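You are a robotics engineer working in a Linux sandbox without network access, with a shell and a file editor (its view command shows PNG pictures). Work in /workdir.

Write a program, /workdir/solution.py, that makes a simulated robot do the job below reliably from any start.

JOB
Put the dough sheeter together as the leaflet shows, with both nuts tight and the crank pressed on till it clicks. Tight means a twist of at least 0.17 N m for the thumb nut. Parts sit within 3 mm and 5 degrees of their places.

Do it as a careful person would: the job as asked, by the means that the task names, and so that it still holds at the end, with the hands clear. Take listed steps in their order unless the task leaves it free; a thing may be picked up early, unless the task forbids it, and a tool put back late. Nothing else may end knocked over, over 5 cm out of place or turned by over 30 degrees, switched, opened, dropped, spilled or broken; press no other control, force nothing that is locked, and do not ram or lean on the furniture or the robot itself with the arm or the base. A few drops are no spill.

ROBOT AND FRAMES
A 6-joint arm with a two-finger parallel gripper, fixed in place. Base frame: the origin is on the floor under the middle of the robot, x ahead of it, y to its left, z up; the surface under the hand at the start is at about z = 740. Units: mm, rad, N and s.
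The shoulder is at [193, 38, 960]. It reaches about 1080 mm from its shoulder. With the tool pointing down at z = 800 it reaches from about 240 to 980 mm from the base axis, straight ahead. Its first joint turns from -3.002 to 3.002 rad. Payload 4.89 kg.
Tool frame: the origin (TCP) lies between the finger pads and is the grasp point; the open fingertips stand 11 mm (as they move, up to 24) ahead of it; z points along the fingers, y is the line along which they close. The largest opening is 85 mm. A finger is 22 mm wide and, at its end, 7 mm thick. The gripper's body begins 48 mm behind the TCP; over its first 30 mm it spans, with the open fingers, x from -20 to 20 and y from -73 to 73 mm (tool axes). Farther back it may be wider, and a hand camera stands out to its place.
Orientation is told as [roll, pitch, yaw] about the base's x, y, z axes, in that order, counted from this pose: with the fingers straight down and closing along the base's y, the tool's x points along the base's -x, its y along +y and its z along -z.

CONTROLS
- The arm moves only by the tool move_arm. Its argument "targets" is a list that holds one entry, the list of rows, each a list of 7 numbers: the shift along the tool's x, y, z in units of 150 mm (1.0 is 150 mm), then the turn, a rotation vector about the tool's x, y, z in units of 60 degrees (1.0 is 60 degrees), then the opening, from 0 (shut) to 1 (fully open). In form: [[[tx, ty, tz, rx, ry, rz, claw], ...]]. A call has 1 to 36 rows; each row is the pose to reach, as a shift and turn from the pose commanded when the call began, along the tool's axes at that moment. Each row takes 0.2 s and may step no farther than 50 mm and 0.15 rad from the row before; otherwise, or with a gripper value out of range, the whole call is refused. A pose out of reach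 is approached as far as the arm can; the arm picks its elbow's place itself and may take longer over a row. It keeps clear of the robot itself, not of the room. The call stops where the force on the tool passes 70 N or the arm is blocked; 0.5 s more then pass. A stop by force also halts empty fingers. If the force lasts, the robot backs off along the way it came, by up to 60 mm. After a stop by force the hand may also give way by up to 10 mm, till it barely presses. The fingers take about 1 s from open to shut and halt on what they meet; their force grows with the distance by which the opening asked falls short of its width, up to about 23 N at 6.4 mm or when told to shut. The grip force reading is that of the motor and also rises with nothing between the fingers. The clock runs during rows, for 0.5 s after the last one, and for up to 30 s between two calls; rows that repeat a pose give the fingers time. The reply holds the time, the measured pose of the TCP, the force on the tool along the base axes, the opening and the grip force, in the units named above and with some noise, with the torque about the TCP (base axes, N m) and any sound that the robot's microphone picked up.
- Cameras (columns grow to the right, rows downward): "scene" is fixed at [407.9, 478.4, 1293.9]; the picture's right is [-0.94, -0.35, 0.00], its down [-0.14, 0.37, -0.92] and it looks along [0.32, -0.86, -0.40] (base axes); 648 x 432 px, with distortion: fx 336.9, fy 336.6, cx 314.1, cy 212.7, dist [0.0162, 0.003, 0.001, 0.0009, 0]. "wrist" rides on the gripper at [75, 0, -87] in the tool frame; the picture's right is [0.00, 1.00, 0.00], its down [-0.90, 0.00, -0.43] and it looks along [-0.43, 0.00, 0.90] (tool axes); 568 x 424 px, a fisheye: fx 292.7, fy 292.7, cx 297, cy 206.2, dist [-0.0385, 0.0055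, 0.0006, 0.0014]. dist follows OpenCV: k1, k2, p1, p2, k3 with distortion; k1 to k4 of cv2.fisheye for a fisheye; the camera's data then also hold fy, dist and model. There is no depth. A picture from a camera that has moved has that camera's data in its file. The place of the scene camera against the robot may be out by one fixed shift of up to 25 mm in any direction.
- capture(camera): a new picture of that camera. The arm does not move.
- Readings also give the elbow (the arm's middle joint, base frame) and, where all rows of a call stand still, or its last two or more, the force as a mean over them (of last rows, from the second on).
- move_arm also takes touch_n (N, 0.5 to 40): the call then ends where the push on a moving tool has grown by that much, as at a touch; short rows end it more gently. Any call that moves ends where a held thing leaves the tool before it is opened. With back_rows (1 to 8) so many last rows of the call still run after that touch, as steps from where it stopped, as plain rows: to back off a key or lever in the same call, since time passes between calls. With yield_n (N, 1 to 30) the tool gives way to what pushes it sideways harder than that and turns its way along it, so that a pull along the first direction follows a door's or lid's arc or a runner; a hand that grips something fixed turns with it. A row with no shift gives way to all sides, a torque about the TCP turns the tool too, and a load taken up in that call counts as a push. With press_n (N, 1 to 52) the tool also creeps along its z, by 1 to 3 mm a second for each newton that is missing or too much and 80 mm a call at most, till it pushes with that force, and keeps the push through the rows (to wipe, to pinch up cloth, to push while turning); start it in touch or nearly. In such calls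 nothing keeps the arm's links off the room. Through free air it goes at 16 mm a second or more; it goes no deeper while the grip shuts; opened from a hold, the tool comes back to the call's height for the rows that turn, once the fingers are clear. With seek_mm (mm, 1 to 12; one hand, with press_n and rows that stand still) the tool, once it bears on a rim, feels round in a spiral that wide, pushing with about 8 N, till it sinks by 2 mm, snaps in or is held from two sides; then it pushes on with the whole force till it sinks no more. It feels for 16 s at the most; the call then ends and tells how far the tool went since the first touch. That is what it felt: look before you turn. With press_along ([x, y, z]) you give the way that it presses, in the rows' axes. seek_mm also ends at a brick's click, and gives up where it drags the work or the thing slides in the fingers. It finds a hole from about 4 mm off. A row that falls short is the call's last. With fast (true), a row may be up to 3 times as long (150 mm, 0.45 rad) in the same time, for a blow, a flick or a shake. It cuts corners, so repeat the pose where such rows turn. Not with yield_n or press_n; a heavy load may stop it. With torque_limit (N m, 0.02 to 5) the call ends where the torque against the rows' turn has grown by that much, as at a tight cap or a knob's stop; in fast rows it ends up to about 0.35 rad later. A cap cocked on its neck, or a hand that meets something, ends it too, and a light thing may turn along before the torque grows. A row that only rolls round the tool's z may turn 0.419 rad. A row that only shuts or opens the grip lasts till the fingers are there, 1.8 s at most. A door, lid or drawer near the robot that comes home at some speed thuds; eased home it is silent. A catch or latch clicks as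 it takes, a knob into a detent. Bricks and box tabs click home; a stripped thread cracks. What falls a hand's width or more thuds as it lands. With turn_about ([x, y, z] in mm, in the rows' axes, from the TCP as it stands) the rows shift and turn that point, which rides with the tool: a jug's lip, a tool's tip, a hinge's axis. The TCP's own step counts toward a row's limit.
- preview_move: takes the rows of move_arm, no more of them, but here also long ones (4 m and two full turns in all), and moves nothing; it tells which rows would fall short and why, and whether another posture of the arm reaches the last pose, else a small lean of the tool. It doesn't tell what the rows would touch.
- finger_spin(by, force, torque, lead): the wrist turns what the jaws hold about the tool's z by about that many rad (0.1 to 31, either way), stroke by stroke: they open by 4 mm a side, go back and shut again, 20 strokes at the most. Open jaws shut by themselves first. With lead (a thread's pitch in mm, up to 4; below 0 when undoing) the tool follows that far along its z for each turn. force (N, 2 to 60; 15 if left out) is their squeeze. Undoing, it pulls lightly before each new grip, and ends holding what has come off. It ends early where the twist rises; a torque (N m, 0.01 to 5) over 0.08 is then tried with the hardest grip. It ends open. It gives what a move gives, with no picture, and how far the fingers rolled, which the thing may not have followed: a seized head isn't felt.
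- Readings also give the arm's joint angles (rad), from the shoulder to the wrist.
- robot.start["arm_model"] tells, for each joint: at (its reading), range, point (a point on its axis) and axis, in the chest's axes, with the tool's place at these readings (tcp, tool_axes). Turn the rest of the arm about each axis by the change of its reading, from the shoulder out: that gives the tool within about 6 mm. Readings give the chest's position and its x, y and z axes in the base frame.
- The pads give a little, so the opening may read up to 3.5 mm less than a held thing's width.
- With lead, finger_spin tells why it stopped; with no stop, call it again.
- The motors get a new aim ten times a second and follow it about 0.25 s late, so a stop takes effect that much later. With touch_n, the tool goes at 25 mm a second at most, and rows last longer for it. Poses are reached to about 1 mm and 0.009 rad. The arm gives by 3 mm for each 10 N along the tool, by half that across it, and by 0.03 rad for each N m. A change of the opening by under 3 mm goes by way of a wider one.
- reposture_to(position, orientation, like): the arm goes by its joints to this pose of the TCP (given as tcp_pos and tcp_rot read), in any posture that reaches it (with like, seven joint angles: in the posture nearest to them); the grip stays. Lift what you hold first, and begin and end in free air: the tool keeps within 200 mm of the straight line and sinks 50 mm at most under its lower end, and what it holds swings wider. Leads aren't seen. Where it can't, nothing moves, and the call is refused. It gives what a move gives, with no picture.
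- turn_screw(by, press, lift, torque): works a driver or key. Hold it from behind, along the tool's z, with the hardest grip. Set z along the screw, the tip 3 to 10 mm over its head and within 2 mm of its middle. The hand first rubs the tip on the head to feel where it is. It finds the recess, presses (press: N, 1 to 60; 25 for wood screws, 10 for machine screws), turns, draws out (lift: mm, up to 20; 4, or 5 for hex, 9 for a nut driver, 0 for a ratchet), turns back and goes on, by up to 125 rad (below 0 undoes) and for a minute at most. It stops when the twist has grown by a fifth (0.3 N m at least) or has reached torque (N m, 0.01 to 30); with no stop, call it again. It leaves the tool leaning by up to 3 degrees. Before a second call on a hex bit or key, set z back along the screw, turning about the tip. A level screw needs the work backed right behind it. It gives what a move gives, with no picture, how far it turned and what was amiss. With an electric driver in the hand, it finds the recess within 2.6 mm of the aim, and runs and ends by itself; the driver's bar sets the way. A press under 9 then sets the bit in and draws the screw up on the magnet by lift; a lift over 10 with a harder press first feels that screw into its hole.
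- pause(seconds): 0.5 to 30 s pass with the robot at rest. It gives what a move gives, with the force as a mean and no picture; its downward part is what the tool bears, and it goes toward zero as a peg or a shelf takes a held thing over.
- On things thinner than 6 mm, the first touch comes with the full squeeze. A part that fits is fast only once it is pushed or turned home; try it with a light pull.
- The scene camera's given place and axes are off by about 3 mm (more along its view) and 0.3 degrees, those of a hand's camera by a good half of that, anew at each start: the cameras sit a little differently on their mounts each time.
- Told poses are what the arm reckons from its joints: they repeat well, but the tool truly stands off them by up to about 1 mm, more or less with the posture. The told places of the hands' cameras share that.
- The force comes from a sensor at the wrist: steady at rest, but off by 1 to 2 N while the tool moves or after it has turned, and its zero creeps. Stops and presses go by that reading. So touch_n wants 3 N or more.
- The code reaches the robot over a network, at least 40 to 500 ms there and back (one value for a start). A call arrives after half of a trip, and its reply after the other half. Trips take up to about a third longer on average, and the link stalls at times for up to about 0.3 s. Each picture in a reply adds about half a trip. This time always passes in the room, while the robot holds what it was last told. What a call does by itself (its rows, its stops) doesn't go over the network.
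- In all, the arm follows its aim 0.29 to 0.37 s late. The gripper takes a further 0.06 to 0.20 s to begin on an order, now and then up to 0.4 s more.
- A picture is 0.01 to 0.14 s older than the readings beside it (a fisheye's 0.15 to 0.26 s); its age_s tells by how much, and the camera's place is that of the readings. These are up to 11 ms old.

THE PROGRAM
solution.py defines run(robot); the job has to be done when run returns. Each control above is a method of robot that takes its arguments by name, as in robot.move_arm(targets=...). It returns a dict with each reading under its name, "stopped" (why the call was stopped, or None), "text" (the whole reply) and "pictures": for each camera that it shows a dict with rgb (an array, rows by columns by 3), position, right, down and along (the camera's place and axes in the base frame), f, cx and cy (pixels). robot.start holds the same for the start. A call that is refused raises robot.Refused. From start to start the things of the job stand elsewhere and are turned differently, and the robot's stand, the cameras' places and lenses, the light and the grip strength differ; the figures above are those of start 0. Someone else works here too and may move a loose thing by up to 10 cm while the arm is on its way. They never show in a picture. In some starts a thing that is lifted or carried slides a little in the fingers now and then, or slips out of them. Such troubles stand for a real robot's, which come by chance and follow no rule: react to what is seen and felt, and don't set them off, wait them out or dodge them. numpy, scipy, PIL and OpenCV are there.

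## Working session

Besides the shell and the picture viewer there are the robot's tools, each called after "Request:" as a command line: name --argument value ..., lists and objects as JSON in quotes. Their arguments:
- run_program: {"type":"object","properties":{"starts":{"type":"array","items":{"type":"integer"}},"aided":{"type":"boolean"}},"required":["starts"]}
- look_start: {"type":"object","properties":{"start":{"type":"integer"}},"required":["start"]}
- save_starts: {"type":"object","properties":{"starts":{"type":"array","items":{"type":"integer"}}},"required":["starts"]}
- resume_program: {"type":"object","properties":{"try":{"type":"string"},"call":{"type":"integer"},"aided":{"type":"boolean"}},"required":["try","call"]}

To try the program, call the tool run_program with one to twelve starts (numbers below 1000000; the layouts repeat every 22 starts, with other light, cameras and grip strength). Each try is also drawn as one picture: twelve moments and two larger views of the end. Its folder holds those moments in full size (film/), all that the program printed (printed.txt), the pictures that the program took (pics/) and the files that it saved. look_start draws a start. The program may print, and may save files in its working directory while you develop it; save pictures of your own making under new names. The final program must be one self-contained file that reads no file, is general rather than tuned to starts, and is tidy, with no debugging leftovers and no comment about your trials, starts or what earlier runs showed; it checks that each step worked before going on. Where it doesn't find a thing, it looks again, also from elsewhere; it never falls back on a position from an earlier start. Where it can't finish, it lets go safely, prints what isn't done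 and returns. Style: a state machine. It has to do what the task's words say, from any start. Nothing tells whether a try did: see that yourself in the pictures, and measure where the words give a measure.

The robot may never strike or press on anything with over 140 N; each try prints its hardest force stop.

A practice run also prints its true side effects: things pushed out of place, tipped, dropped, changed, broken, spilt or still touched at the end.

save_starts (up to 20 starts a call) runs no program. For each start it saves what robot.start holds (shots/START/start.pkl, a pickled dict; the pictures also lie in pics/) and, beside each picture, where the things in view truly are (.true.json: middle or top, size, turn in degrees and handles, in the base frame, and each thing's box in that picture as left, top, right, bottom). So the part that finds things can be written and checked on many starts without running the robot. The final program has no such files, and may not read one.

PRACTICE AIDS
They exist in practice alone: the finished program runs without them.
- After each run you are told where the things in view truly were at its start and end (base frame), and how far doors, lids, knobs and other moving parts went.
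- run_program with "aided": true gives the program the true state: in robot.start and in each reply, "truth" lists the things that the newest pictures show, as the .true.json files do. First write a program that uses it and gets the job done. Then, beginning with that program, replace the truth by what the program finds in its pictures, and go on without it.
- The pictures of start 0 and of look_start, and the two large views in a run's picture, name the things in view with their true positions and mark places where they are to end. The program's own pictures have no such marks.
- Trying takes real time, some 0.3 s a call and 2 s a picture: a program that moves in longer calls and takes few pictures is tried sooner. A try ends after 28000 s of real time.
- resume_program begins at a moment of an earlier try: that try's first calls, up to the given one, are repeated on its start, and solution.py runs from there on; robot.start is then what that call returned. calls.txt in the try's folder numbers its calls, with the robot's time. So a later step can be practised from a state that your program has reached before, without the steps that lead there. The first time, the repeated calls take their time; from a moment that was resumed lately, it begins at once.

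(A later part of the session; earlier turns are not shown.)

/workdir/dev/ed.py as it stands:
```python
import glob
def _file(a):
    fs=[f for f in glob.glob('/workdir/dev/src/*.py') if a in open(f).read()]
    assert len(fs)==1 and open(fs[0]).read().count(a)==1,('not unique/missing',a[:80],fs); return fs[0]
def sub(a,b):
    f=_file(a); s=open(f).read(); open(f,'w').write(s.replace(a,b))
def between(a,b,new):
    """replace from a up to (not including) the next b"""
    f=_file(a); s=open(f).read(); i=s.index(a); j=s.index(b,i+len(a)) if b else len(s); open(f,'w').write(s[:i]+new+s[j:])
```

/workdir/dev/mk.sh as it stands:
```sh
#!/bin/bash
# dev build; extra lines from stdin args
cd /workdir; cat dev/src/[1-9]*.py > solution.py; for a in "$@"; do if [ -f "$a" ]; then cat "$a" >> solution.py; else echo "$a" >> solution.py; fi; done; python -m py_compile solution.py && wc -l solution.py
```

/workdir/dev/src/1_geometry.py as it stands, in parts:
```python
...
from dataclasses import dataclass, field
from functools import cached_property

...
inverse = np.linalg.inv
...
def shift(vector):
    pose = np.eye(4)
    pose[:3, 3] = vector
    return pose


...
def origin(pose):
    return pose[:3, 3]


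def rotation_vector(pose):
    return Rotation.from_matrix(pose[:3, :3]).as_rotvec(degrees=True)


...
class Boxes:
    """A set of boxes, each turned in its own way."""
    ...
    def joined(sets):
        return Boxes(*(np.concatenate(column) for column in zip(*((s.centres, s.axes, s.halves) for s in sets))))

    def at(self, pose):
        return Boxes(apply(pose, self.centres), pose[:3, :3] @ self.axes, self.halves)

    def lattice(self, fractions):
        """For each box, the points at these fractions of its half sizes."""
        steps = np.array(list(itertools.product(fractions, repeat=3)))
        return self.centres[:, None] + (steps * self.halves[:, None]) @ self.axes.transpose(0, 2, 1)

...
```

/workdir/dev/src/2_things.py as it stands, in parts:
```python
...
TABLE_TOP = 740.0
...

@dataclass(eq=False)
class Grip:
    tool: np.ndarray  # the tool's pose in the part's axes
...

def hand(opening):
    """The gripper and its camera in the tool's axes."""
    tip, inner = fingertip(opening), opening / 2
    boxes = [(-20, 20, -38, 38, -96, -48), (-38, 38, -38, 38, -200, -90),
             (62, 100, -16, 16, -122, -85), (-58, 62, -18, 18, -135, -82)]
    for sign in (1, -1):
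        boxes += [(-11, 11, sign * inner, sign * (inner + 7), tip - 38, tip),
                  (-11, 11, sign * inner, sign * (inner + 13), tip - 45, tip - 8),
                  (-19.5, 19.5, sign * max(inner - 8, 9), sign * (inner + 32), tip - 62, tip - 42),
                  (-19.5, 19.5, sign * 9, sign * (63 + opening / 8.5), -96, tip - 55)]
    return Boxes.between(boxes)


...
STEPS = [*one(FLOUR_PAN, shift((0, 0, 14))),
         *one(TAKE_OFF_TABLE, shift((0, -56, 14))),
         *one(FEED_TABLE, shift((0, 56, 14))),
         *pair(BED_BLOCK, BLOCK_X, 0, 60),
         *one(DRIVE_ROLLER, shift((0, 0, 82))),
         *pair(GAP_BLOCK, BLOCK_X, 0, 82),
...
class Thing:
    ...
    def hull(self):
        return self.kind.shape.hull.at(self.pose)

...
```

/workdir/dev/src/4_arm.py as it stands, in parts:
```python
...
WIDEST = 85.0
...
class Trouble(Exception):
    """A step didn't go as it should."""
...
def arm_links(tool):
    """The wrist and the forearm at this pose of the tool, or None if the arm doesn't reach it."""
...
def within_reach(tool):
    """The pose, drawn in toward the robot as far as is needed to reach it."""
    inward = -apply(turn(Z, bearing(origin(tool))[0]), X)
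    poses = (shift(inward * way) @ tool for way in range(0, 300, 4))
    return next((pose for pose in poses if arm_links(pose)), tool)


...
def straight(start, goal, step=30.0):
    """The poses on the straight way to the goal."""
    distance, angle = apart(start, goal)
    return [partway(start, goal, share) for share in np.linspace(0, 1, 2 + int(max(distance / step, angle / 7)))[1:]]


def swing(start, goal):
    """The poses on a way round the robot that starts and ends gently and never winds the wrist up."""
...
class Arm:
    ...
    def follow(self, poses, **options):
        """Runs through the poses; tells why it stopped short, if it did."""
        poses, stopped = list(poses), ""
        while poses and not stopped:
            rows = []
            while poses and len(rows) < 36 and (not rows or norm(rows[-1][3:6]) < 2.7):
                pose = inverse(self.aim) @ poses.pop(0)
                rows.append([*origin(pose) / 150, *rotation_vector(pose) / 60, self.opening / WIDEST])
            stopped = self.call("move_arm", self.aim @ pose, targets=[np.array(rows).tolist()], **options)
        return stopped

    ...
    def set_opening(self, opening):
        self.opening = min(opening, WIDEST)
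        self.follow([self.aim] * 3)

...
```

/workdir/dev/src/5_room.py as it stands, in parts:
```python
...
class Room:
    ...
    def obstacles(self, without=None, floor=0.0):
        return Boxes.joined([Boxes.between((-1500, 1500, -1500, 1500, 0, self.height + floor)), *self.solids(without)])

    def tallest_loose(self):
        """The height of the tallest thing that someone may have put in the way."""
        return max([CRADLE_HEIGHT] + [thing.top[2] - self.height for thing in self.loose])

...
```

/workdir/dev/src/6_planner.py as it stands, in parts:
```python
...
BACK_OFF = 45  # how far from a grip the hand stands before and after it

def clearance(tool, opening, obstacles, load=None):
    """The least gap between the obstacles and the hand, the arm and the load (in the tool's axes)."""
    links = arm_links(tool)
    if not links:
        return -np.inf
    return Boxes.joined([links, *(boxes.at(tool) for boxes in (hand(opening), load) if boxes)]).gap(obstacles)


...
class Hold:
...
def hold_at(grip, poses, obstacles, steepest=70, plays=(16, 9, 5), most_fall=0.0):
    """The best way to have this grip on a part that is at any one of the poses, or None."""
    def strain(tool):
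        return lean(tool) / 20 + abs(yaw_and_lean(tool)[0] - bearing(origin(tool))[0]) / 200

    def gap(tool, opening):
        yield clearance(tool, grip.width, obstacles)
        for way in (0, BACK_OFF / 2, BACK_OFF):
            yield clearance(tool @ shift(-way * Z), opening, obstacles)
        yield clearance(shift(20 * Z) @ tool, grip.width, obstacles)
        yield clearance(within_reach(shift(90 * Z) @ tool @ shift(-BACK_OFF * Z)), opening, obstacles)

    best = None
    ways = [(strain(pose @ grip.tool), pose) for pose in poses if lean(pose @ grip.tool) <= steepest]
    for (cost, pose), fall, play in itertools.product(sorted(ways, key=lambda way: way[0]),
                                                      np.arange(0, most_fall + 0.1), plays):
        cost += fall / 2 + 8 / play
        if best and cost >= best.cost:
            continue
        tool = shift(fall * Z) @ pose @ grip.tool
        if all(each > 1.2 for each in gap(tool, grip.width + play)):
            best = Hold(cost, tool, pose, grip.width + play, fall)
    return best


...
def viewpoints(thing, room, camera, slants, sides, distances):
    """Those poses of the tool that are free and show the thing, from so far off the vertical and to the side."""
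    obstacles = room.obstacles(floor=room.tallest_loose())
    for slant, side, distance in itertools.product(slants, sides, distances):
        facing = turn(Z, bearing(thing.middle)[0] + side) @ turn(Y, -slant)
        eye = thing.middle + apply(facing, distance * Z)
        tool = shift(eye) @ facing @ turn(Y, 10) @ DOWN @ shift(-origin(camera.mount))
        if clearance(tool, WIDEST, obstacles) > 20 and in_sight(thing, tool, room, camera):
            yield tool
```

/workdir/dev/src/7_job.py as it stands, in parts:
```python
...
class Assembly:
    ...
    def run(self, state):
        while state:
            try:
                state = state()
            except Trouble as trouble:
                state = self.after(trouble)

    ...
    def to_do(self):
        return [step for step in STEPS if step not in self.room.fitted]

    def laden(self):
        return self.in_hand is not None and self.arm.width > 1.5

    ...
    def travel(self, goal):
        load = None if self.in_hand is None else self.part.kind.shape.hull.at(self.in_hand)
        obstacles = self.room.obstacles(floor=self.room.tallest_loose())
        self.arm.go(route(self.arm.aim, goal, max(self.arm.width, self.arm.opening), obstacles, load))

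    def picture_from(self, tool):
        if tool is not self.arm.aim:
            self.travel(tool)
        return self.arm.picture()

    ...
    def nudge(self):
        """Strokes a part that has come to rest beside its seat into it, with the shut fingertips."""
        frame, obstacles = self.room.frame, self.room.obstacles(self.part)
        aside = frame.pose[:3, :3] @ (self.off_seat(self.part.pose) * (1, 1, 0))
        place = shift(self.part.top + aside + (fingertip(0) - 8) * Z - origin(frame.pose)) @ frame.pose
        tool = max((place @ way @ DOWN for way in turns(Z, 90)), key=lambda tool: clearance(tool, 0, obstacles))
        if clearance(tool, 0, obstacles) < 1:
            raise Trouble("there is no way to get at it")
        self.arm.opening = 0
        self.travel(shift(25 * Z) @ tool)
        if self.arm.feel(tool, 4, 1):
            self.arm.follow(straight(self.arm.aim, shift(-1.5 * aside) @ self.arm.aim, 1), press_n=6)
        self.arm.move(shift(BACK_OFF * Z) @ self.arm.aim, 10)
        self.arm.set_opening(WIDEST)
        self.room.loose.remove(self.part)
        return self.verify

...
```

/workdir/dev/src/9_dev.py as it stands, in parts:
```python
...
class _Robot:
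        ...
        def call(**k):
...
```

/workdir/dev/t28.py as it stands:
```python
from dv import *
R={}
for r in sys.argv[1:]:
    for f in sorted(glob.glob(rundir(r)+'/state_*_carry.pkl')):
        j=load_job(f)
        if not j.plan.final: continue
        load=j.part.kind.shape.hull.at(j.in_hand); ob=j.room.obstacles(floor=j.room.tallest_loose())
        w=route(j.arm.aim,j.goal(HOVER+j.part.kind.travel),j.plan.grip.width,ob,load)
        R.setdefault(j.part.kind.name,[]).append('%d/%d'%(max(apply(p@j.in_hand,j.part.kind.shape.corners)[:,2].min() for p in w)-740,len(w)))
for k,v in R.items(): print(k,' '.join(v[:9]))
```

```bash
cd /workdir/dev; export OMP_NUM_THREADS=1 OPENBLAS_NUM_THREADS=1; cat > e1.py <<'E'
from ed import *
between('''def clearance(tool, opening''','''@dataclass
class Hold''','''def clearance(tool, body, obstacles):
    """The least gap between the obstacles and the arm with the body that it carries (in the tool's axes)."""
    links = arm_links(tool)
    return Boxes.joined([links, body.at(tool)]).gap(obstacles) if links else -np.inf


def route(start, goal, body, obstacles):
    """A way up, over and down to the goal, no higher than is needed to pass over everything."""
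    ends = [(pose, body.at(pose).lattice((-1, 1))[..., 2].min()) for pose in (start, goal)]
    for height in TABLE_TOP + np.arange(50, 340, 10):
        up, over = (within_reach(shift(max(0, height - bottom) * Z) @ pose) for pose, bottom in ends)
        across = swing(up, over)
        if all(clearance(pose, body, obstacles) > 16 for pose in [up, *across]):
            break
    return [*straight(start, up), *across, *straight(over, goal)]


''')
sub('''        yield clearance(tool, grip.width, obstacles)
        for way in (0, BACK_OFF / 2, BACK_OFF):
            yield clearance(tool @ shift(-way * Z), opening, obstacles)
        yield clearance(shift(20 * Z) @ tool, grip.width, obstacles)
        yield clearance(within_reach(shift(90 * Z) @ tool @ shift(-BACK_OFF * Z)), opening, obstacles)
''','''        yield clearance(tool, shut, obstacles)
        for way in (0, BACK_OFF / 2, BACK_OFF):
            yield clearance(tool @ shift(-way * Z), opened, obstacles)
        yield clearance(shift(20 * Z) @ tool, shut, obstacles)
        yield clearance(within_reach(shift(90 * Z) @ tool @ shift(-BACK_OFF * Z)), opened, obstacles)
''')
sub('def gap(tool, opening):','def gaps(tool, shut, opened):')
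sub('if all(each > 1.2 for each in gap(tool, grip.width + play)):','if all(gap > 1.2 for gap in gaps(tool, hand(grip.width), hand(grip.width + play))):')
sub('clearance(tool, WIDEST, obstacles)','clearance(tool, hand(WIDEST), obstacles)')
sub('''key=lambda tool: clearance(tool, 0, obstacles))
        if clearance(tool, 0, obstacles) < 1:''','''key=lambda tool: clearance(tool, shut, obstacles))
        if clearance(tool, shut, obstacles) < 1:''')
sub('''        frame, obstacles = self.room.frame, self.room.obstacles(self.part)
''','''        frame, obstacles, shut = self.room.frame, self.room.obstacles(self.part), hand(0)
''')
between('''        load = None if self.in_hand is None''','''    def picture_from''','''        load = [] if self.in_hand is None else [self.part.kind.shape.hull.at(self.in_hand)]
        body = Boxes.joined([hand(max(self.arm.width, self.arm.opening)), *load])
        self.arm.go(route(self.arm.aim, goal, body, self.room.obstacles(floor=self.room.tallest_loose())))

''')
sub('def hand(opening):','@lru_cache\ndef hand(opening):')
sub('from functools import cached_property','from functools import cached_property, lru_cache')
E
python e1.py; sed -i 's/j.plan.grip.width,ob,load)/Boxes.joined([hand(j.plan.grip.width),load]),ob)/' t28.py; L="018_start35 018_start36 018_start37 018_start38 018_start40 018_start42 019_start54 019_start55"; time python t28.py $L | cut -c1-90
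cat > inject.py <<'E'
# fault injection: parts are let go in mid carry, to practise the recovery
def SCRIPT(job, R):
    seed = int(abs(R.start['tcp_pos'][0] * 10 + R.start['tcp_pos'][1] * 7)) + SEED; rng = np.random.default_rng(seed)
    names, drops = GROUPS[seed % len(GROUPS)]
    STEPS[:] = [s for s in STEPS if any(n in s.name for n in names)]; job.step = STEPS[0]
    due = {s for s in STEPS if any(n in s.name for n in drops)}; print('group', seed % len(GROUPS))
    go, finish = job.arm.go, job.finish
    def dropping(poses):
        if R.tag == 'carry' and job.step in due and job.plan.final:
            due.remove(job.step); steps = [p for a, b in zip([job.arm.aim, *poses], poses) for p in straight(a, b, 45)]
            far = [i for i, p in enumerate(steps) if job.part.kind.shape.hull.at(shift((0, 0, 760 - p[2, 3])) @ p @ job.in_hand).gap(job.room.frame.hull, 99) > NEAR]
            k = int(rng.choice([i for i in far if i < 16] or [1])); rows = []
            for i, p in enumerate(steps[:k + 3]):
                q = inverse(job.arm.aim) @ p; rows.append([*origin(q) / 150, *rotation_vector(q) / 60, (i >= k) * min(85, job.plan.grip.width + 10) / 85])
            job.arm.call('move_arm', targets=[np.array(rows).tolist()]); job.arm.set_opening(0)
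            raise Trouble('DROP row %d' % k)
        return go(poses)
    type(job.arm).go = lambda self, poses: dropping(poses)
    def go_on():
        if job.to_do() and not job.laden():
            bad = job.to_do()[0]; print('FAILED', bad.name)
            free = ('pan', 'table', 'guard', 'crank', 'top', 'nut'); after = STEPS[STEPS.index(bad) + 1:]
            lost = [bad] + ([] if any(n in bad.name for n in free) else [s for s in after if ('nut' in s.name if 'cap' in bad.name else not any(n in s.name for n in ('guard', 'cap', 'nut')))])
            STEPS[:] = [s for s in STEPS if s not in lost]; job.room.missing.clear()
            if job.to_do(): return job.choose
        return finish()
    job.finish = go_on
    job.run(job.survey)
E
./mk.sh inject.py "SEED=0; NEAR=30; GROUPS=[(('pan','table','guard','left cap','left thumb'),('pan','table','guard','cap','nut')),(('bed','drive','gap','plain','left top'),('right bed','drive','left gap','plain','top')),(('bed','drive','crank','guard','left cap'),('left bed','crank','guard','cap'))]"
```

```text
flour pan 190/39 190/39 190/41 190/42 190/27 190/21 190/26 190/23
take-off table 190/39 190/26 190/39 190/40 190/40 190/21 190/33 190/24
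feed table 180/27 180/29 180/33 180/33 170/38 180/37 180/29 180/38
bed block 190/17 190/25 190/24 190/18 190/25 190/20 190/22 190/18 190/25
drive roller 190/20 190/20 190/20 190/20 190/20 190/21 190/19 190/20
gap block 190/22 190/20 190/18 190/18 190/22 190/20 190/19 190/20 190/28
plain roller 190/37 190/19 190/35 190/37 190/36 190/36 190/37 190/37
finger guard 180/18 180/37 180/16 180/17 180/17 180/15 180/17 180/17
top block 190/14 190/20 190/25 190/19 190/22 190/19 190/22 190/26 190/24
cap bar 190/19 187/18 190/22 190/21 190/20 188/26 187/16 187/18 190/17
thumb nut 187/14 187/13 200/19 188/14 188/16 188/15 188/13 190/22 187/15
crank 70/38 70/24 70/35 70/21 70/21 70/25 70/21 70/21 70/19
1714 solution.py
real	0m14.813s
user	0m14.586s
sys	0m0.036s
```

Request:
run_program --starts '[44,46,47,48,49,50,51,52,53]'

```text
start 44: the program crashed; ended at 0 s after 0 calls; force stops 0; side effects: none; picture: runs/020_start44/film.png
truly, at the start (base frame, mm): feed table middle [756.0, -345.0, 789.0], turned -127.0 degrees; take-off table middle [663.0, -314.0, 772.0], turned -137.0 degrees; flour pan middle [441.0, -848.0, 751.0], turned -174.0 degrees; bed block middle [878.0, -218.0, 751.0], turned -4.0 degrees; bed block middle [271.0, -442.0, 751.0], turned 109.0 degrees; gap block middle [878.0, -363.0, 761.0], turned 41.0 degrees; gap block middle [223.0, -497.0, 761.0], turned -96.0 degrees; top block middle [350.0, -623.0, 750.0], turned 172.0 degrees; top block middle [152.0, -543.0, 750.0], turned -11.0 degrees; plain roller middle [656.0, -180.0, 774.0], turned -44.0 degrees; drive roller middle [592.0, -138.0, 774.0], turned -34.0 degrees; finger guard middle [391.0, -669.0, 776.0], turned -136.0 degrees; cap bar middle [166.0, -607.0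, 746.0], turned 131.0 degrees; cap bar middle [109.0, -691.0, 746.0], turned 59.0 degrees; thumb nut middle [430.0, -279.0, 748.0], turned -2.0 degrees; thumb nut middle [332.0, -542.0, 748.0], turned -139.0 degrees
truly, at the end (base frame, mm): feed table middle [756.0, -345.0, 789.0], turned -127.0 degrees; take-off table middle [663.0, -314.0, 772.0], turned -137.0 degrees; flour pan middle [441.0, -848.0, 751.0], turned -174.0 degrees; bed block middle [878.0, -218.0, 751.0], turned -4.0 degrees; bed block middle [271.0, -442.0, 751.0], turned 109.0 degrees; gap block middle [878.0, -363.0, 761.0], turned 41.0 degrees; gap block middle [223.0, -497.0, 761.0], turned -96.0 degrees; top block middle [350.0, -623.0, 750.0], turned 172.0 degrees; top block middle [152.0, -543.0, 750.0], turned -11.0 degrees; plain roller middle [656.0, -180.0, 774.0], turned -44.0 degrees; drive roller middle [592.0, -138.0, 774.0], turned -34.0 degrees; finger guard middle [391.0, -669.0, 776.0], turned -136.0 degrees; cap bar middle [166.0, -607.0, 746.0], turned 131.0 degrees; cap bar middle [109.0, -691.0, 746.0], turned 59.0 degrees; thumb nut middle [430.0, -279.0, 748.0], turned -2.0 degrees; thumb nut middle [332.0, -542.0, 748.0], turned -139.0 degrees
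Traceback (most recent call last):
  File "solution.py", line 1713, in <module>
    inject.py
    ^^^^^^
NameError: name 'inject' is not defined. Did you mean: 'object'?

start 46: the program crashed; ended at 0 s after 0 calls; force stops 0; side effects: none; picture: runs/020_start46/film.png
truly, at the start (base frame, mm): feed table middle [777.0, -595.0, 789.0], turned 159.0 degrees; take-off table middle [692.0, -469.0, 772.0], turned -125.0 degrees; flour pan middle [268.0, -851.0, 751.0], turned 49.0 degrees; bed block middle [850.0, -364.0, 751.0], turned -33.0 degrees; bed block middle [289.0, -671.0, 751.0], turned -153.0 degrees; gap block middle [816.0, -511.0, 761.0], turned 50.0 degrees; gap block middle [337.0, -725.0, 761.0], turned 15.0 degrees; top block middle [348.0, -524.0, 750.0], turned 19.0 degrees; top block middle [116.0, -910.0, 750.0], turned -125.0 degrees; plain roller middle [593.0, -365.0, 774.0], turned -47.0 degrees; drive roller middle [531.0, -320.0, 774.0], turned -37.0 degrees; finger guard middle [367.0, -904.0, 776.0], turned -131.0 degrees; cap bar middle [156.0, -692.0, 746.0], turned 110.0 degrees; cap bar middle [167.0, -819.0, 746.0], turned -47.0 degrees; thumb nut middle [643.0, -674.0, 748.0], turned 46.0 degrees; thumb nut middle [535.0, -748.0, 748.0], turned 86.0 degrees
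truly, at the end (base frame, mm): feed table middle [777.0, -595.0, 789.0], turned 159.0 degrees; take-off table middle [692.0, -469.0, 772.0], turned -125.0 degrees; flour pan middle [268.0, -851.0, 751.0], turned 49.0 degrees; bed block middle [850.0, -364.0, 751.0], turned -33.0 degrees; bed block middle [289.0, -671.0, 751.0], turned -153.0 degrees; gap block middle [816.0, -511.0, 761.0], turned 50.0 degrees; gap block middle [337.0, -725.0, 761.0], turned 15.0 degrees; top block middle [348.0, -524.0, 750.0], turned 19.0 degrees; top block middle [116.0, -910.0, 750.0], turned -125.0 degrees; plain roller middle [593.0, -365.0, 774.0], turned -47.0 degrees; drive roller middle [531.0, -320.0, 774.0], turned -37.0 degrees; finger guard middle [367.0, -904.0, 776.0], turned -131.0 degrees; cap bar middle [156.0, -692.0, 746.0], turned 110.0 degrees; cap bar middle [167.0, -819.0, 746.0], turned -47.0 degrees; thumb nut middle [643.0, -674.0, 748.0], turned 46.0 degrees; thumb nut middle [535.0, -748.0, 748.0], turned 86.0 degrees
Traceback (most recent call last):
  File "solution.py", line 1713, in <module>
    inject.py
    ^^^^^^
NameError: name 'inject' is not defined. Did you mean: 'object'?

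start 47: the program crashed; ended at 0 s after 0 calls; force stops 0; side effects: none; picture: runs/020_start47/film.png
truly, at the start (base frame, mm): feed table middle [707.0, -425.0, 789.0], turned -48.0 degrees; take-off table middle [614.0, -516.0, 772.0], turned 51.0 degrees; flour pan middle [199.0, -746.0, 751.0], turned -136.0 degrees; bed block middle [546.0, -433.0, 751.0], turned -37.0 degrees; bed block middle [446.0, -638.0, 751.0], turned 107.0 degrees; gap block middle [740.0, -331.0, 761.0], turned -149.0 degrees; gap block middle [356.0, -806.0, 761.0], turned -123.0 degrees; top block middle [62.0, -849.0, 750.0], turned -94.0 degrees; top block middle [37.0, -739.0, 750.0], turned -73.0 degrees; plain roller middle [560.0, -267.0, 774.0], turned -62.0 degrees; drive roller middle [511.0, -207.0, 774.0], turned -52.0 degrees; finger guard middle [234.0, -799.0, 776.0], turned -137.0 degrees; cap bar middle [133.0, -520.0, 746.0], turned -125.0 degrees; cap bar middle [91.0, -653.0, 746.0], turned -110.0 degrees; thumb nut middle [236.0, -375.0, 748.0], turned 79.0 degrees; thumb nut middle [169.0, -607.0, 748.0], turned 170.0 degrees
truly, at the end (base frame, mm): feed table middle [707.0, -425.0, 789.0], turned -48.0 degrees; take-off table middle [614.0, -516.0, 772.0], turned 51.0 degrees; flour pan middle [199.0, -746.0, 751.0], turned -136.0 degrees; bed block middle [546.0, -433.0, 751.0], turned -37.0 degrees; bed block middle [446.0, -638.0, 751.0], turned 107.0 degrees; gap block middle [740.0, -331.0, 761.0], turned -149.0 degrees; gap block middle [356.0, -806.0, 761.0], turned -123.0 degrees; top block middle [62.0, -849.0, 750.0], turned -94.0 degrees; top block middle [37.0, -739.0, 750.0], turned -73.0 degrees; plain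 roller middle [560.0, -267.0, 774.0], turned -62.0 degrees; drive roller middle [511.0, -207.0, 774.0], turned -52.0 degrees; finger guard middle [234.0, -799.0, 776.0], turned -137.0 degrees; cap bar middle [133.0, -520.0, 746.0], turned -125.0 degrees; cap bar middle [91.0, -653.0, 746.0], turned -110.0 degrees; thumb nut middle [236.0, -375.0, 748.0], turned 79.0 degrees; thumb nut middle [169.0, -607.0, 748.0], turned 170.0 degrees
Traceback (most recent call last):
  File "solution.py", line 1713, in <module>
    inject.py
    ^^^^^^
NameError: name 'inject' is not defined. Did you mean: 'object'?

start 48: the program crashed; ended at 0 s after 0 calls; force stops 0; side effects: none; picture: runs/020_start48/film.png
truly, at the start (base frame, mm): feed table middle [703.0, -513.0, 789.0], turned -47.0 degrees; take-off table middle [616.0, -413.0, 772.0], turned -133.0 degrees; flour pan middle [247.0, -775.0, 751.0], turned -135.0 degrees; bed block middle [797.0, -404.0, 751.0], turned -130.0 degrees; bed block middle [482.0, -772.0, 751.0], turned 169.0 degrees; gap block middle [527.0, -707.0, 761.0], turned 152.0 degrees; gap block middle [101.0, -638.0, 761.0], turned -51.0 degrees; top block middle [121.0, -885.0, 750.0], turned -6.0 degrees; top block middle [151.0, -725.0, 750.0], turned 167.0 degrees; plain roller middle [563.0, -310.0, 774.0], turned -47.0 degrees; drive roller middle [501.0, -265.0, 774.0], turned -37.0 degrees; finger guard middle [254.0, -867.0, 776.0], turned -143.0 degrees; cap bar middle [225.0, -659.0, 746.0], turned -147.0 degrees; cap bar middle [324.0, -958.0, 746.0], turned 145.0 degrees; thumb nut middle [148.0, -600.0, 748.0], turned -145.0 degrees; thumb nut middle [260.0, -544.0, 748.0], turned -59.0 degrees
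truly, at the end (base frame, mm): feed table middle [703.0, -513.0, 789.0], turned -47.0 degrees; take-off table middle [616.0, -413.0, 772.0], turned -133.0 degrees; flour pan middle [247.0, -775.0, 751.0], turned -135.0 degrees; bed block middle [797.0, -404.0, 751.0], turned -130.0 degrees; bed block middle [482.0, -772.0, 751.0], turned 169.0 degrees; gap block middle [527.0, -707.0, 761.0], turned 152.0 degrees; gap block middle [101.0, -638.0, 761.0], turned -51.0 degrees; top block middle [121.0, -885.0, 750.0], turned -6.0 degrees; top block middle [151.0, -725.0, 750.0], turned 167.0 degrees; plain roller middle [563.0, -310.0, 774.0], turned -47.0 degrees; drive roller middle [501.0, -265.0, 774.0], turned -37.0 degrees; finger guard middle [254.0, -867.0, 776.0], turned -143.0 degrees; cap bar middle [225.0, -659.0, 746.0], turned -147.0 degrees; cap bar middle [324.0, -958.0, 746.0], turned 145.0 degrees; thumb nut middle [148.0, -600.0, 748.0], turned -145.0 degrees; thumb nut middle [260.0, -544.0, 748.0], turned -59.0 degrees
Traceback (most recent call last):
  File "solution.py", line 1713, in <module>
    inject.py
    ^^^^^^
NameError: name 'inject' is not defined. Did you mean: 'object'?

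start 49: the program crashed; ended at 0 s after 0 calls; force stops 0; side effects: none; picture: runs/020_start49/film.png
truly, at the start (base frame, mm): feed table middle [874.0, -367.0, 789.0], turned -131.0 degrees; take-off table middle [762.0, -337.0, 772.0], turned 43.0 degrees; flour pan middle [410.0, -717.0, 751.0], turned -122.0 degrees; bed block middle [778.0, -461.0, 751.0], turned -2.0 degrees; bed block middle [398.0, -449.0, 751.0], turned -121.0 degrees; gap block middle [1042.0, -355.0, 761.0], turned -123.0 degrees; gap block middle [639.0, -701.0, 761.0], turned -106.0 degrees; top block middle [361.0, -578.0, 750.0], turned 21.0 degrees; top block middle [539.0, -892.0, 750.0], turned 14.0 degrees; plain roller middle [715.0, -264.0, 774.0], turned -48.0 degrees; drive roller middle [654.0, -218.0, 774.0], turned -38.0 degrees; finger guard middle [454.0, -790.0, 776.0], turned -140.0 degrees; cap bar middle [143.0, -697.0, 746.0], turned 3.0 degrees; cap bar middle [320.0, -673.0, 746.0], turned 124.0 degrees; thumb nut middle [695.0, -604.0, 748.0], turned -6.0 degrees; thumb nut middle [257.0, -531.0, 748.0], turned -159.0 degrees
truly, at the end (base frame, mm): feed table middle [874.0, -367.0, 789.0], turned -131.0 degrees; take-off table middle [762.0, -337.0, 772.0], turned 43.0 degrees; flour pan middle [410.0, -717.0, 751.0], turned -122.0 degrees; bed block middle [778.0, -461.0, 751.0], turned -2.0 degrees; bed block middle [398.0, -449.0, 751.0], turned -121.0 degrees; gap block middle [1042.0, -355.0, 761.0], turned -123.0 degrees; gap block middle [639.0, -701.0, 761.0], turned -106.0 degrees; top block middle [361.0, -578.0, 750.0], turned 21.0 degrees; top block middle [539.0, -892.0, 750.0], turned 14.0 degrees; plain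 roller middle [715.0, -264.0, 774.0], turned -48.0 degrees; drive roller middle [654.0, -218.0, 774.0], turned -38.0 degrees; finger guard middle [454.0, -790.0, 776.0], turned -140.0 degrees; cap bar middle [143.0, -697.0, 746.0], turned 3.0 degrees; cap bar middle [320.0, -673.0, 746.0], turned 124.0 degrees; thumb nut middle [695.0, -604.0, 748.0], turned -6.0 degrees; thumb nut middle [257.0, -531.0, 748.0], turned -159.0 degrees
Traceback (most recent call last):
  File "solution.py", line 1713, in <module>
    inject.py
    ^^^^^^
NameError: name 'inject' is not defined. Did you mean: 'object'?

start 50: the program crashed; ended at 0 s after 0 calls; force stops 0; side effects: none; picture: runs/020_start50/film.png
truly, at the start (base frame, mm): feed table middle [561.0, -608.0, 789.0], turned -141.0 degrees; take-off table middle [644.0, -383.0, 772.0], turned -21.0 degrees; flour pan middle [258.0, -705.0, 751.0], turned -131.0 degrees; bed block middle [768.0, -288.0, 751.0], turned 135.0 degrees; bed block middle [427.0, -785.0, 751.0], turned 119.0 degrees; gap block middle [788.0, -440.0, 761.0], turned -42.0 degrees; gap block middle [328.0, -361.0, 761.0], turned 164.0 degrees; top block middle [121.0, -792.0, 750.0], turned -61.0 degrees; top block middle [39.0, -807.0, 750.0], turned -24.0 degrees; plain roller middle [583.0, -227.0, 774.0], turned -44.0 degrees; drive roller middle [518.0, -186.0, 774.0], turned -34.0 degrees; finger guard middle [318.0, -778.0, 776.0], turned -135.0 degrees; cap bar middle [191.0, -477.0, 746.0], turned 116.0 degrees; cap bar middle [151.0, -664.0, 746.0], turned 66.0 degrees; thumb nut middle [178.0, -587.0, 748.0], turned -27.0 degrees; thumb nut middle [433.0, -710.0, 748.0], turned -41.0 degrees
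truly, at the end (base frame, mm): feed table middle [561.0, -608.0, 789.0], turned -141.0 degrees; take-off table middle [644.0, -383.0, 772.0], turned -21.0 degrees; flour pan middle [258.0, -705.0, 751.0], turned -131.0 degrees; bed block middle [768.0, -288.0, 751.0], turned 135.0 degrees; bed block middle [427.0, -785.0, 751.0], turned 119.0 degrees; gap block middle [788.0, -440.0, 761.0], turned -42.0 degrees; gap block middle [328.0, -361.0, 761.0], turned 164.0 degrees; top block middle [121.0, -792.0, 750.0], turned -61.0 degrees; top block middle [39.0, -807.0, 750.0], turned -24.0 degrees; plain roller middle [583.0, -227.0, 774.0], turned -44.0 degrees; drive roller middle [518.0, -186.0, 774.0], turned -34.0 degrees; finger guard middle [318.0, -778.0, 776.0], turned -135.0 degrees; cap bar middle [191.0, -477.0, 746.0], turned 116.0 degrees; cap bar middle [151.0, -664.0, 746.0], turned 66.0 degrees; thumb nut middle [178.0, -587.0, 748.0], turned -27.0 degrees; thumb nut middle [433.0, -710.0, 748.0], turned -41.0 degrees
Traceback (most recent call last):
  File "solution.py", line 1713, in <module>
    inject.py
    ^^^^^^
NameError: name 'inject' is not defined. Did you mean: 'object'?

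start 51: the program crashed; ended at 0 s after 0 calls; force stops 0; side effects: none; picture: runs/020_start51/film.png
truly, at the start (base frame, mm): feed table middle [785.0, -329.0, 789.0], turned -120.0 degrees; take-off table middle [627.0, -247.0, 772.0], turned -134.0 degrees; flour pan middle [448.0, -671.0, 751.0], turned 46.0 degrees; bed block middle [800.0, -144.0, 751.0], turned 47.0 degrees; bed block middle [309.0, -299.0, 751.0], turned -77.0 degrees; gap block middle [666.0, -463.0, 761.0], turned -1.0 degrees; gap block middle [226.0, -669.0, 761.0], turned 114.0 degrees; top block middle [147.0, -720.0, 750.0], turned -44.0 degrees; top block middle [-17.0, -667.0, 750.0], turned 100.0 degrees; plain roller middle [589.0, -167.0, 774.0], turned -47.0 degrees; drive roller middle [527.0, -122.0, 774.0], turned -37.0 degrees; finger guard middle [327.0, -704.0, 776.0], turned -134.0 degrees; cap bar middle [284.0, -610.0, 746.0], turned 34.0 degrees; cap bar middle [187.0, -493.0, 746.0], turned -79.0 degrees; thumb nut middle [138.0, -443.0, 748.0], turned 2.0 degrees; thumb nut middle [240.0, -384.0, 748.0], turned -135.0 degrees
truly, at the end (base frame, mm): feed table middle [785.0, -329.0, 789.0], turned -120.0 degrees; take-off table middle [627.0, -247.0, 772.0], turned -134.0 degrees; flour pan middle [448.0, -671.0, 751.0], turned 46.0 degrees; bed block middle [800.0, -144.0, 751.0], turned 47.0 degrees; bed block middle [309.0, -299.0, 751.0], turned -77.0 degrees; gap block middle [666.0, -463.0, 761.0], turned -1.0 degrees; gap block middle [226.0, -669.0, 761.0], turned 114.0 degrees; top block middle [147.0, -720.0, 750.0], turned -44.0 degrees; top block middle [-17.0, -667.0, 750.0], turned 100.0 degrees; plain roller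 middle [589.0, -167.0, 774.0], turned -47.0 degrees; drive roller middle [527.0, -122.0, 774.0], turned -37.0 degrees; finger guard middle [327.0, -704.0, 776.0], turned -134.0 degrees; cap bar middle [284.0, -610.0, 746.0], turned 34.0 degrees; cap bar middle [187.0, -493.0, 746.0], turned -79.0 degrees; thumb nut middle [138.0, -443.0, 748.0], turned 2.0 degrees; thumb nut middle [240.0, -384.0, 748.0], turned -135.0 degrees
Traceback (most recent call last):
  File "solution.py", line 1713, in <module>
    inject.py
    ^^^^^^
NameError: name 'inject' is not defined. Did you mean: 'object'?

start 52: the program crashed; ended at 0 s after 0 calls; force stops 0; side effects: none; picture: runs/020_start52/film.png
truly, at the start (base frame, mm): feed table middle [614.0, -571.0, 789.0], turned -116.0 degrees; take-off table middle [781.0, -412.0, 772.0], turned -77.0 degrees; flour pan middle [310.0, -703.0, 751.0], turned -127.0 degrees; bed block middle [732.0, -257.0, 751.0], turned -170.0 degrees; bed block middle [189.0, -704.0, 751.0], turned -45.0 degrees; gap block middle [767.0, -186.0, 761.0], turned -20.0 degrees; gap block middle [501.0, -667.0, 761.0], turned 136.0 degrees; top block middle [237.0, -660.0, 750.0], turned -115.0 degrees; top block middle [283.0, -621.0, 750.0], turned 53.0 degrees; plain roller middle [605.0, -225.0, 774.0], turned -42.0 degrees; drive roller middle [539.0, -186.0, 774.0], turned -32.0 degrees; finger guard middle [399.0, -756.0, 776.0], turned -143.0 degrees; cap bar middle [206.0, -575.0, 746.0], turned 155.0 degrees; cap bar middle [316.0, -395.0, 746.0], turned 148.0 degrees; thumb nut middle [396.0, -309.0, 748.0], turned -139.0 degrees; thumb nut middle [110.0, -566.0, 748.0], turned 70.0 degrees
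truly, at the end (base frame, mm): feed table middle [614.0, -571.0, 789.0], turned -116.0 degrees; take-off table middle [781.0, -412.0, 772.0], turned -77.0 degrees; flour pan middle [310.0, -703.0, 751.0], turned -127.0 degrees; bed block middle [732.0, -257.0, 751.0], turned -170.0 degrees; bed block middle [189.0, -704.0, 751.0], turned -45.0 degrees; gap block middle [767.0, -186.0, 761.0], turned -20.0 degrees; gap block middle [501.0, -667.0, 761.0], turned 136.0 degrees; top block middle [237.0, -660.0, 750.0], turned -115.0 degrees; top block middle [283.0, -621.0, 750.0], turned 53.0 degrees; plain roller middle [605.0, -225.0, 774.0], turned -42.0 degrees; drive roller middle [539.0, -186.0, 774.0], turned -32.0 degrees; finger guard middle [399.0, -756.0, 776.0], turned -143.0 degrees; cap bar middle [206.0, -575.0, 746.0], turned 155.0 degrees; cap bar middle [316.0, -395.0, 746.0], turned 148.0 degrees; thumb nut middle [396.0, -309.0, 748.0], turned -139.0 degrees; thumb nut middle [110.0, -566.0, 748.0], turned 70.0 degrees
Traceback (most recent call last):
  File "solution.py", line 1713, in <module>
    inject.py
    ^^^^^^
NameError: name 'inject' is not defined. Did you mean: 'object'?

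start 53: the program crashed; ended at 0 s after 0 calls; force stops 0; side effects: none; picture: runs/020_start53/film.png
truly, at the start (base frame, mm): feed table middle [786.0, -493.0, 789.0], turned 73.0 degrees; take-off table middle [710.0, -375.0, 772.0], turned -134.0 degrees; flour pan middle [371.0, -751.0, 751.0], turned -135.0 degrees; bed block middle [903.0, -352.0, 751.0], turned -166.0 degrees; bed block middle [217.0, -703.0, 751.0], turned -114.0 degrees; gap block middle [823.0, -363.0, 761.0], turned -134.0 degrees; gap block middle [296.0, -864.0, 761.0], turned 138.0 degrees; top block middle [665.0, -685.0, 750.0], turned 12.0 degrees; top block middle [284.0, -723.0, 750.0], turned -69.0 degrees; plain roller middle [678.0, -272.0, 774.0], turned -46.0 degrees; drive roller middle [614.0, -228.0, 774.0], turned -35.0 degrees; finger guard middle [511.0, -799.0, 776.0], turned -130.0 degrees; cap bar middle [414.0, -422.0, 746.0], turned 137.0 degrees; cap bar middle [354.0, -658.0, 746.0], turned 163.0 degrees; thumb nut middle [555.0, -368.0, 748.0], turned 125.0 degrees; thumb nut middle [702.0, -601.0, 748.0], turned -84.0 degrees
truly, at the end (base frame, mm): feed table middle [786.0, -493.0, 789.0], turned 73.0 degrees; take-off table middle [710.0, -375.0, 772.0], turned -134.0 degrees; flour pan middle [371.0, -751.0, 751.0], turned -135.0 degrees; bed block middle [903.0, -352.0, 751.0], turned -166.0 degrees; bed block middle [217.0, -703.0, 751.0], turned -114.0 degrees; gap block middle [823.0, -363.0, 761.0], turned -134.0 degrees; gap block middle [296.0, -864.0, 761.0], turned 138.0 degrees; top block middle [665.0, -685.0, 750.0], turned 12.0 degrees; top block middle [284.0, -723.0, 750.0], turned -69.0 degrees;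 plain roller middle [678.0, -272.0, 774.0], turned -46.0 degrees; drive roller middle [614.0, -228.0, 774.0], turned -35.0 degrees; finger guard middle [511.0, -799.0, 776.0], turned -130.0 degrees; cap bar middle [414.0, -422.0, 746.0], turned 137.0 degrees; cap bar middle [354.0, -658.0, 746.0], turned 163.0 degrees; thumb nut middle [555.0, -368.0, 748.0], turned 125.0 degrees; thumb nut middle [702.0, -601.0, 748.0], turned -84.0 degrees
Traceback (most recent call last):
  File "solution.py", line 1713, in <module>
    inject.py
    ^^^^^^
NameError: name 'inject' is not defined. Did you mean: 'object'?
```

```bash
cd /workdir/dev; cat mk.sh; cat inject.py; wc -l src/*
```

```text
#!/bin/bash
# dev build; extra lines from stdin args
cd /workdir; cat dev/src/[1-9]*.py > solution.py; for a in "$@"; do if [ -f "$a" ]; then cat "$a" >> solution.py; else echo "$a" >> solution.py; fi; done; python -m py_compile solution.py && wc -l solution.py
# fault injection: parts are let go in mid carry, to practise the recovery
def SCRIPT(job, R):
    seed = int(abs(R.start['tcp_pos'][0] * 10 + R.start['tcp_pos'][1] * 7)) + SEED; rng = np.random.default_rng(seed)
    names, drops = GROUPS[seed % len(GROUPS)]
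    STEPS[:] = [s for s in STEPS if any(n in s.name for n in names)]; job.step = STEPS[0]
    due = {s for s in STEPS if any(n in s.name for n in drops)}; print('group', seed % len(GROUPS))
    go, finish = job.arm.go, job.finish
    def dropping(poses):
        if R.tag == 'carry' and job.step in due and job.plan.final:
            due.remove(job.step); steps = [p for a, b in zip([job.arm.aim, *poses], poses) for p in straight(a, b, 45)]
            far = [i for i, p in enumerate(steps) if job.part.kind.shape.hull.at(shift((0, 0, 760 - p[2, 3])) @ p @ job.in_hand).gap(job.room.frame.hull, 99) > NEAR]
            k = int(rng.choice([i for i in far if i < 16] or [1])); rows = []
            for i, p in enumerate(steps[:k + 3]):
                q = inverse(job.arm.aim) @ p; rows.append([*origin(q) / 150, *rotation_vector(q) / 60, (i >= k) * min(85, job.plan.grip.width + 10) / 85])
            job.arm.call('move_arm', targets=[np.array(rows).tolist()]); job.arm.set_opening(0)
            raise Trouble('DROP row %d' % k)
        return go(poses)
    type(job.arm).go = lambda self, poses: dropping(poses)
    def go_on():
        if job.to_do() and not job.laden():
            bad = job.to_do()[0]; print('FAILED', bad.name)
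            free = ('pan', 'table', 'guard', 'crank', 'top', 'nut'); after = STEPS[STEPS.index(bad) + 1:]
            lost = [bad] + ([] if any(n in bad.name for n in free) else [s for s in after if ('nut' in s.name if 'cap' in bad.name else not any(n in s.name for n in ('guard', 'cap', 'nut')))])
            STEPS[:] = [s for s in STEPS if s not in lost]; job.room.missing.clear()
            if job.to_do(): return job.choose
        return finish()
    job.finish = go_on
    job.run(job.survey)
  200 src/1_geometry.py
  252 src/2_things.py
  281 src/3_vision.py
  162 src/4_arm.py
  183 src/5_room.py
  147 src/6_planner.py
  393 src/7_job.py
    3 src/8_run.py
   91 src/9_dev.py
 1712 total
```

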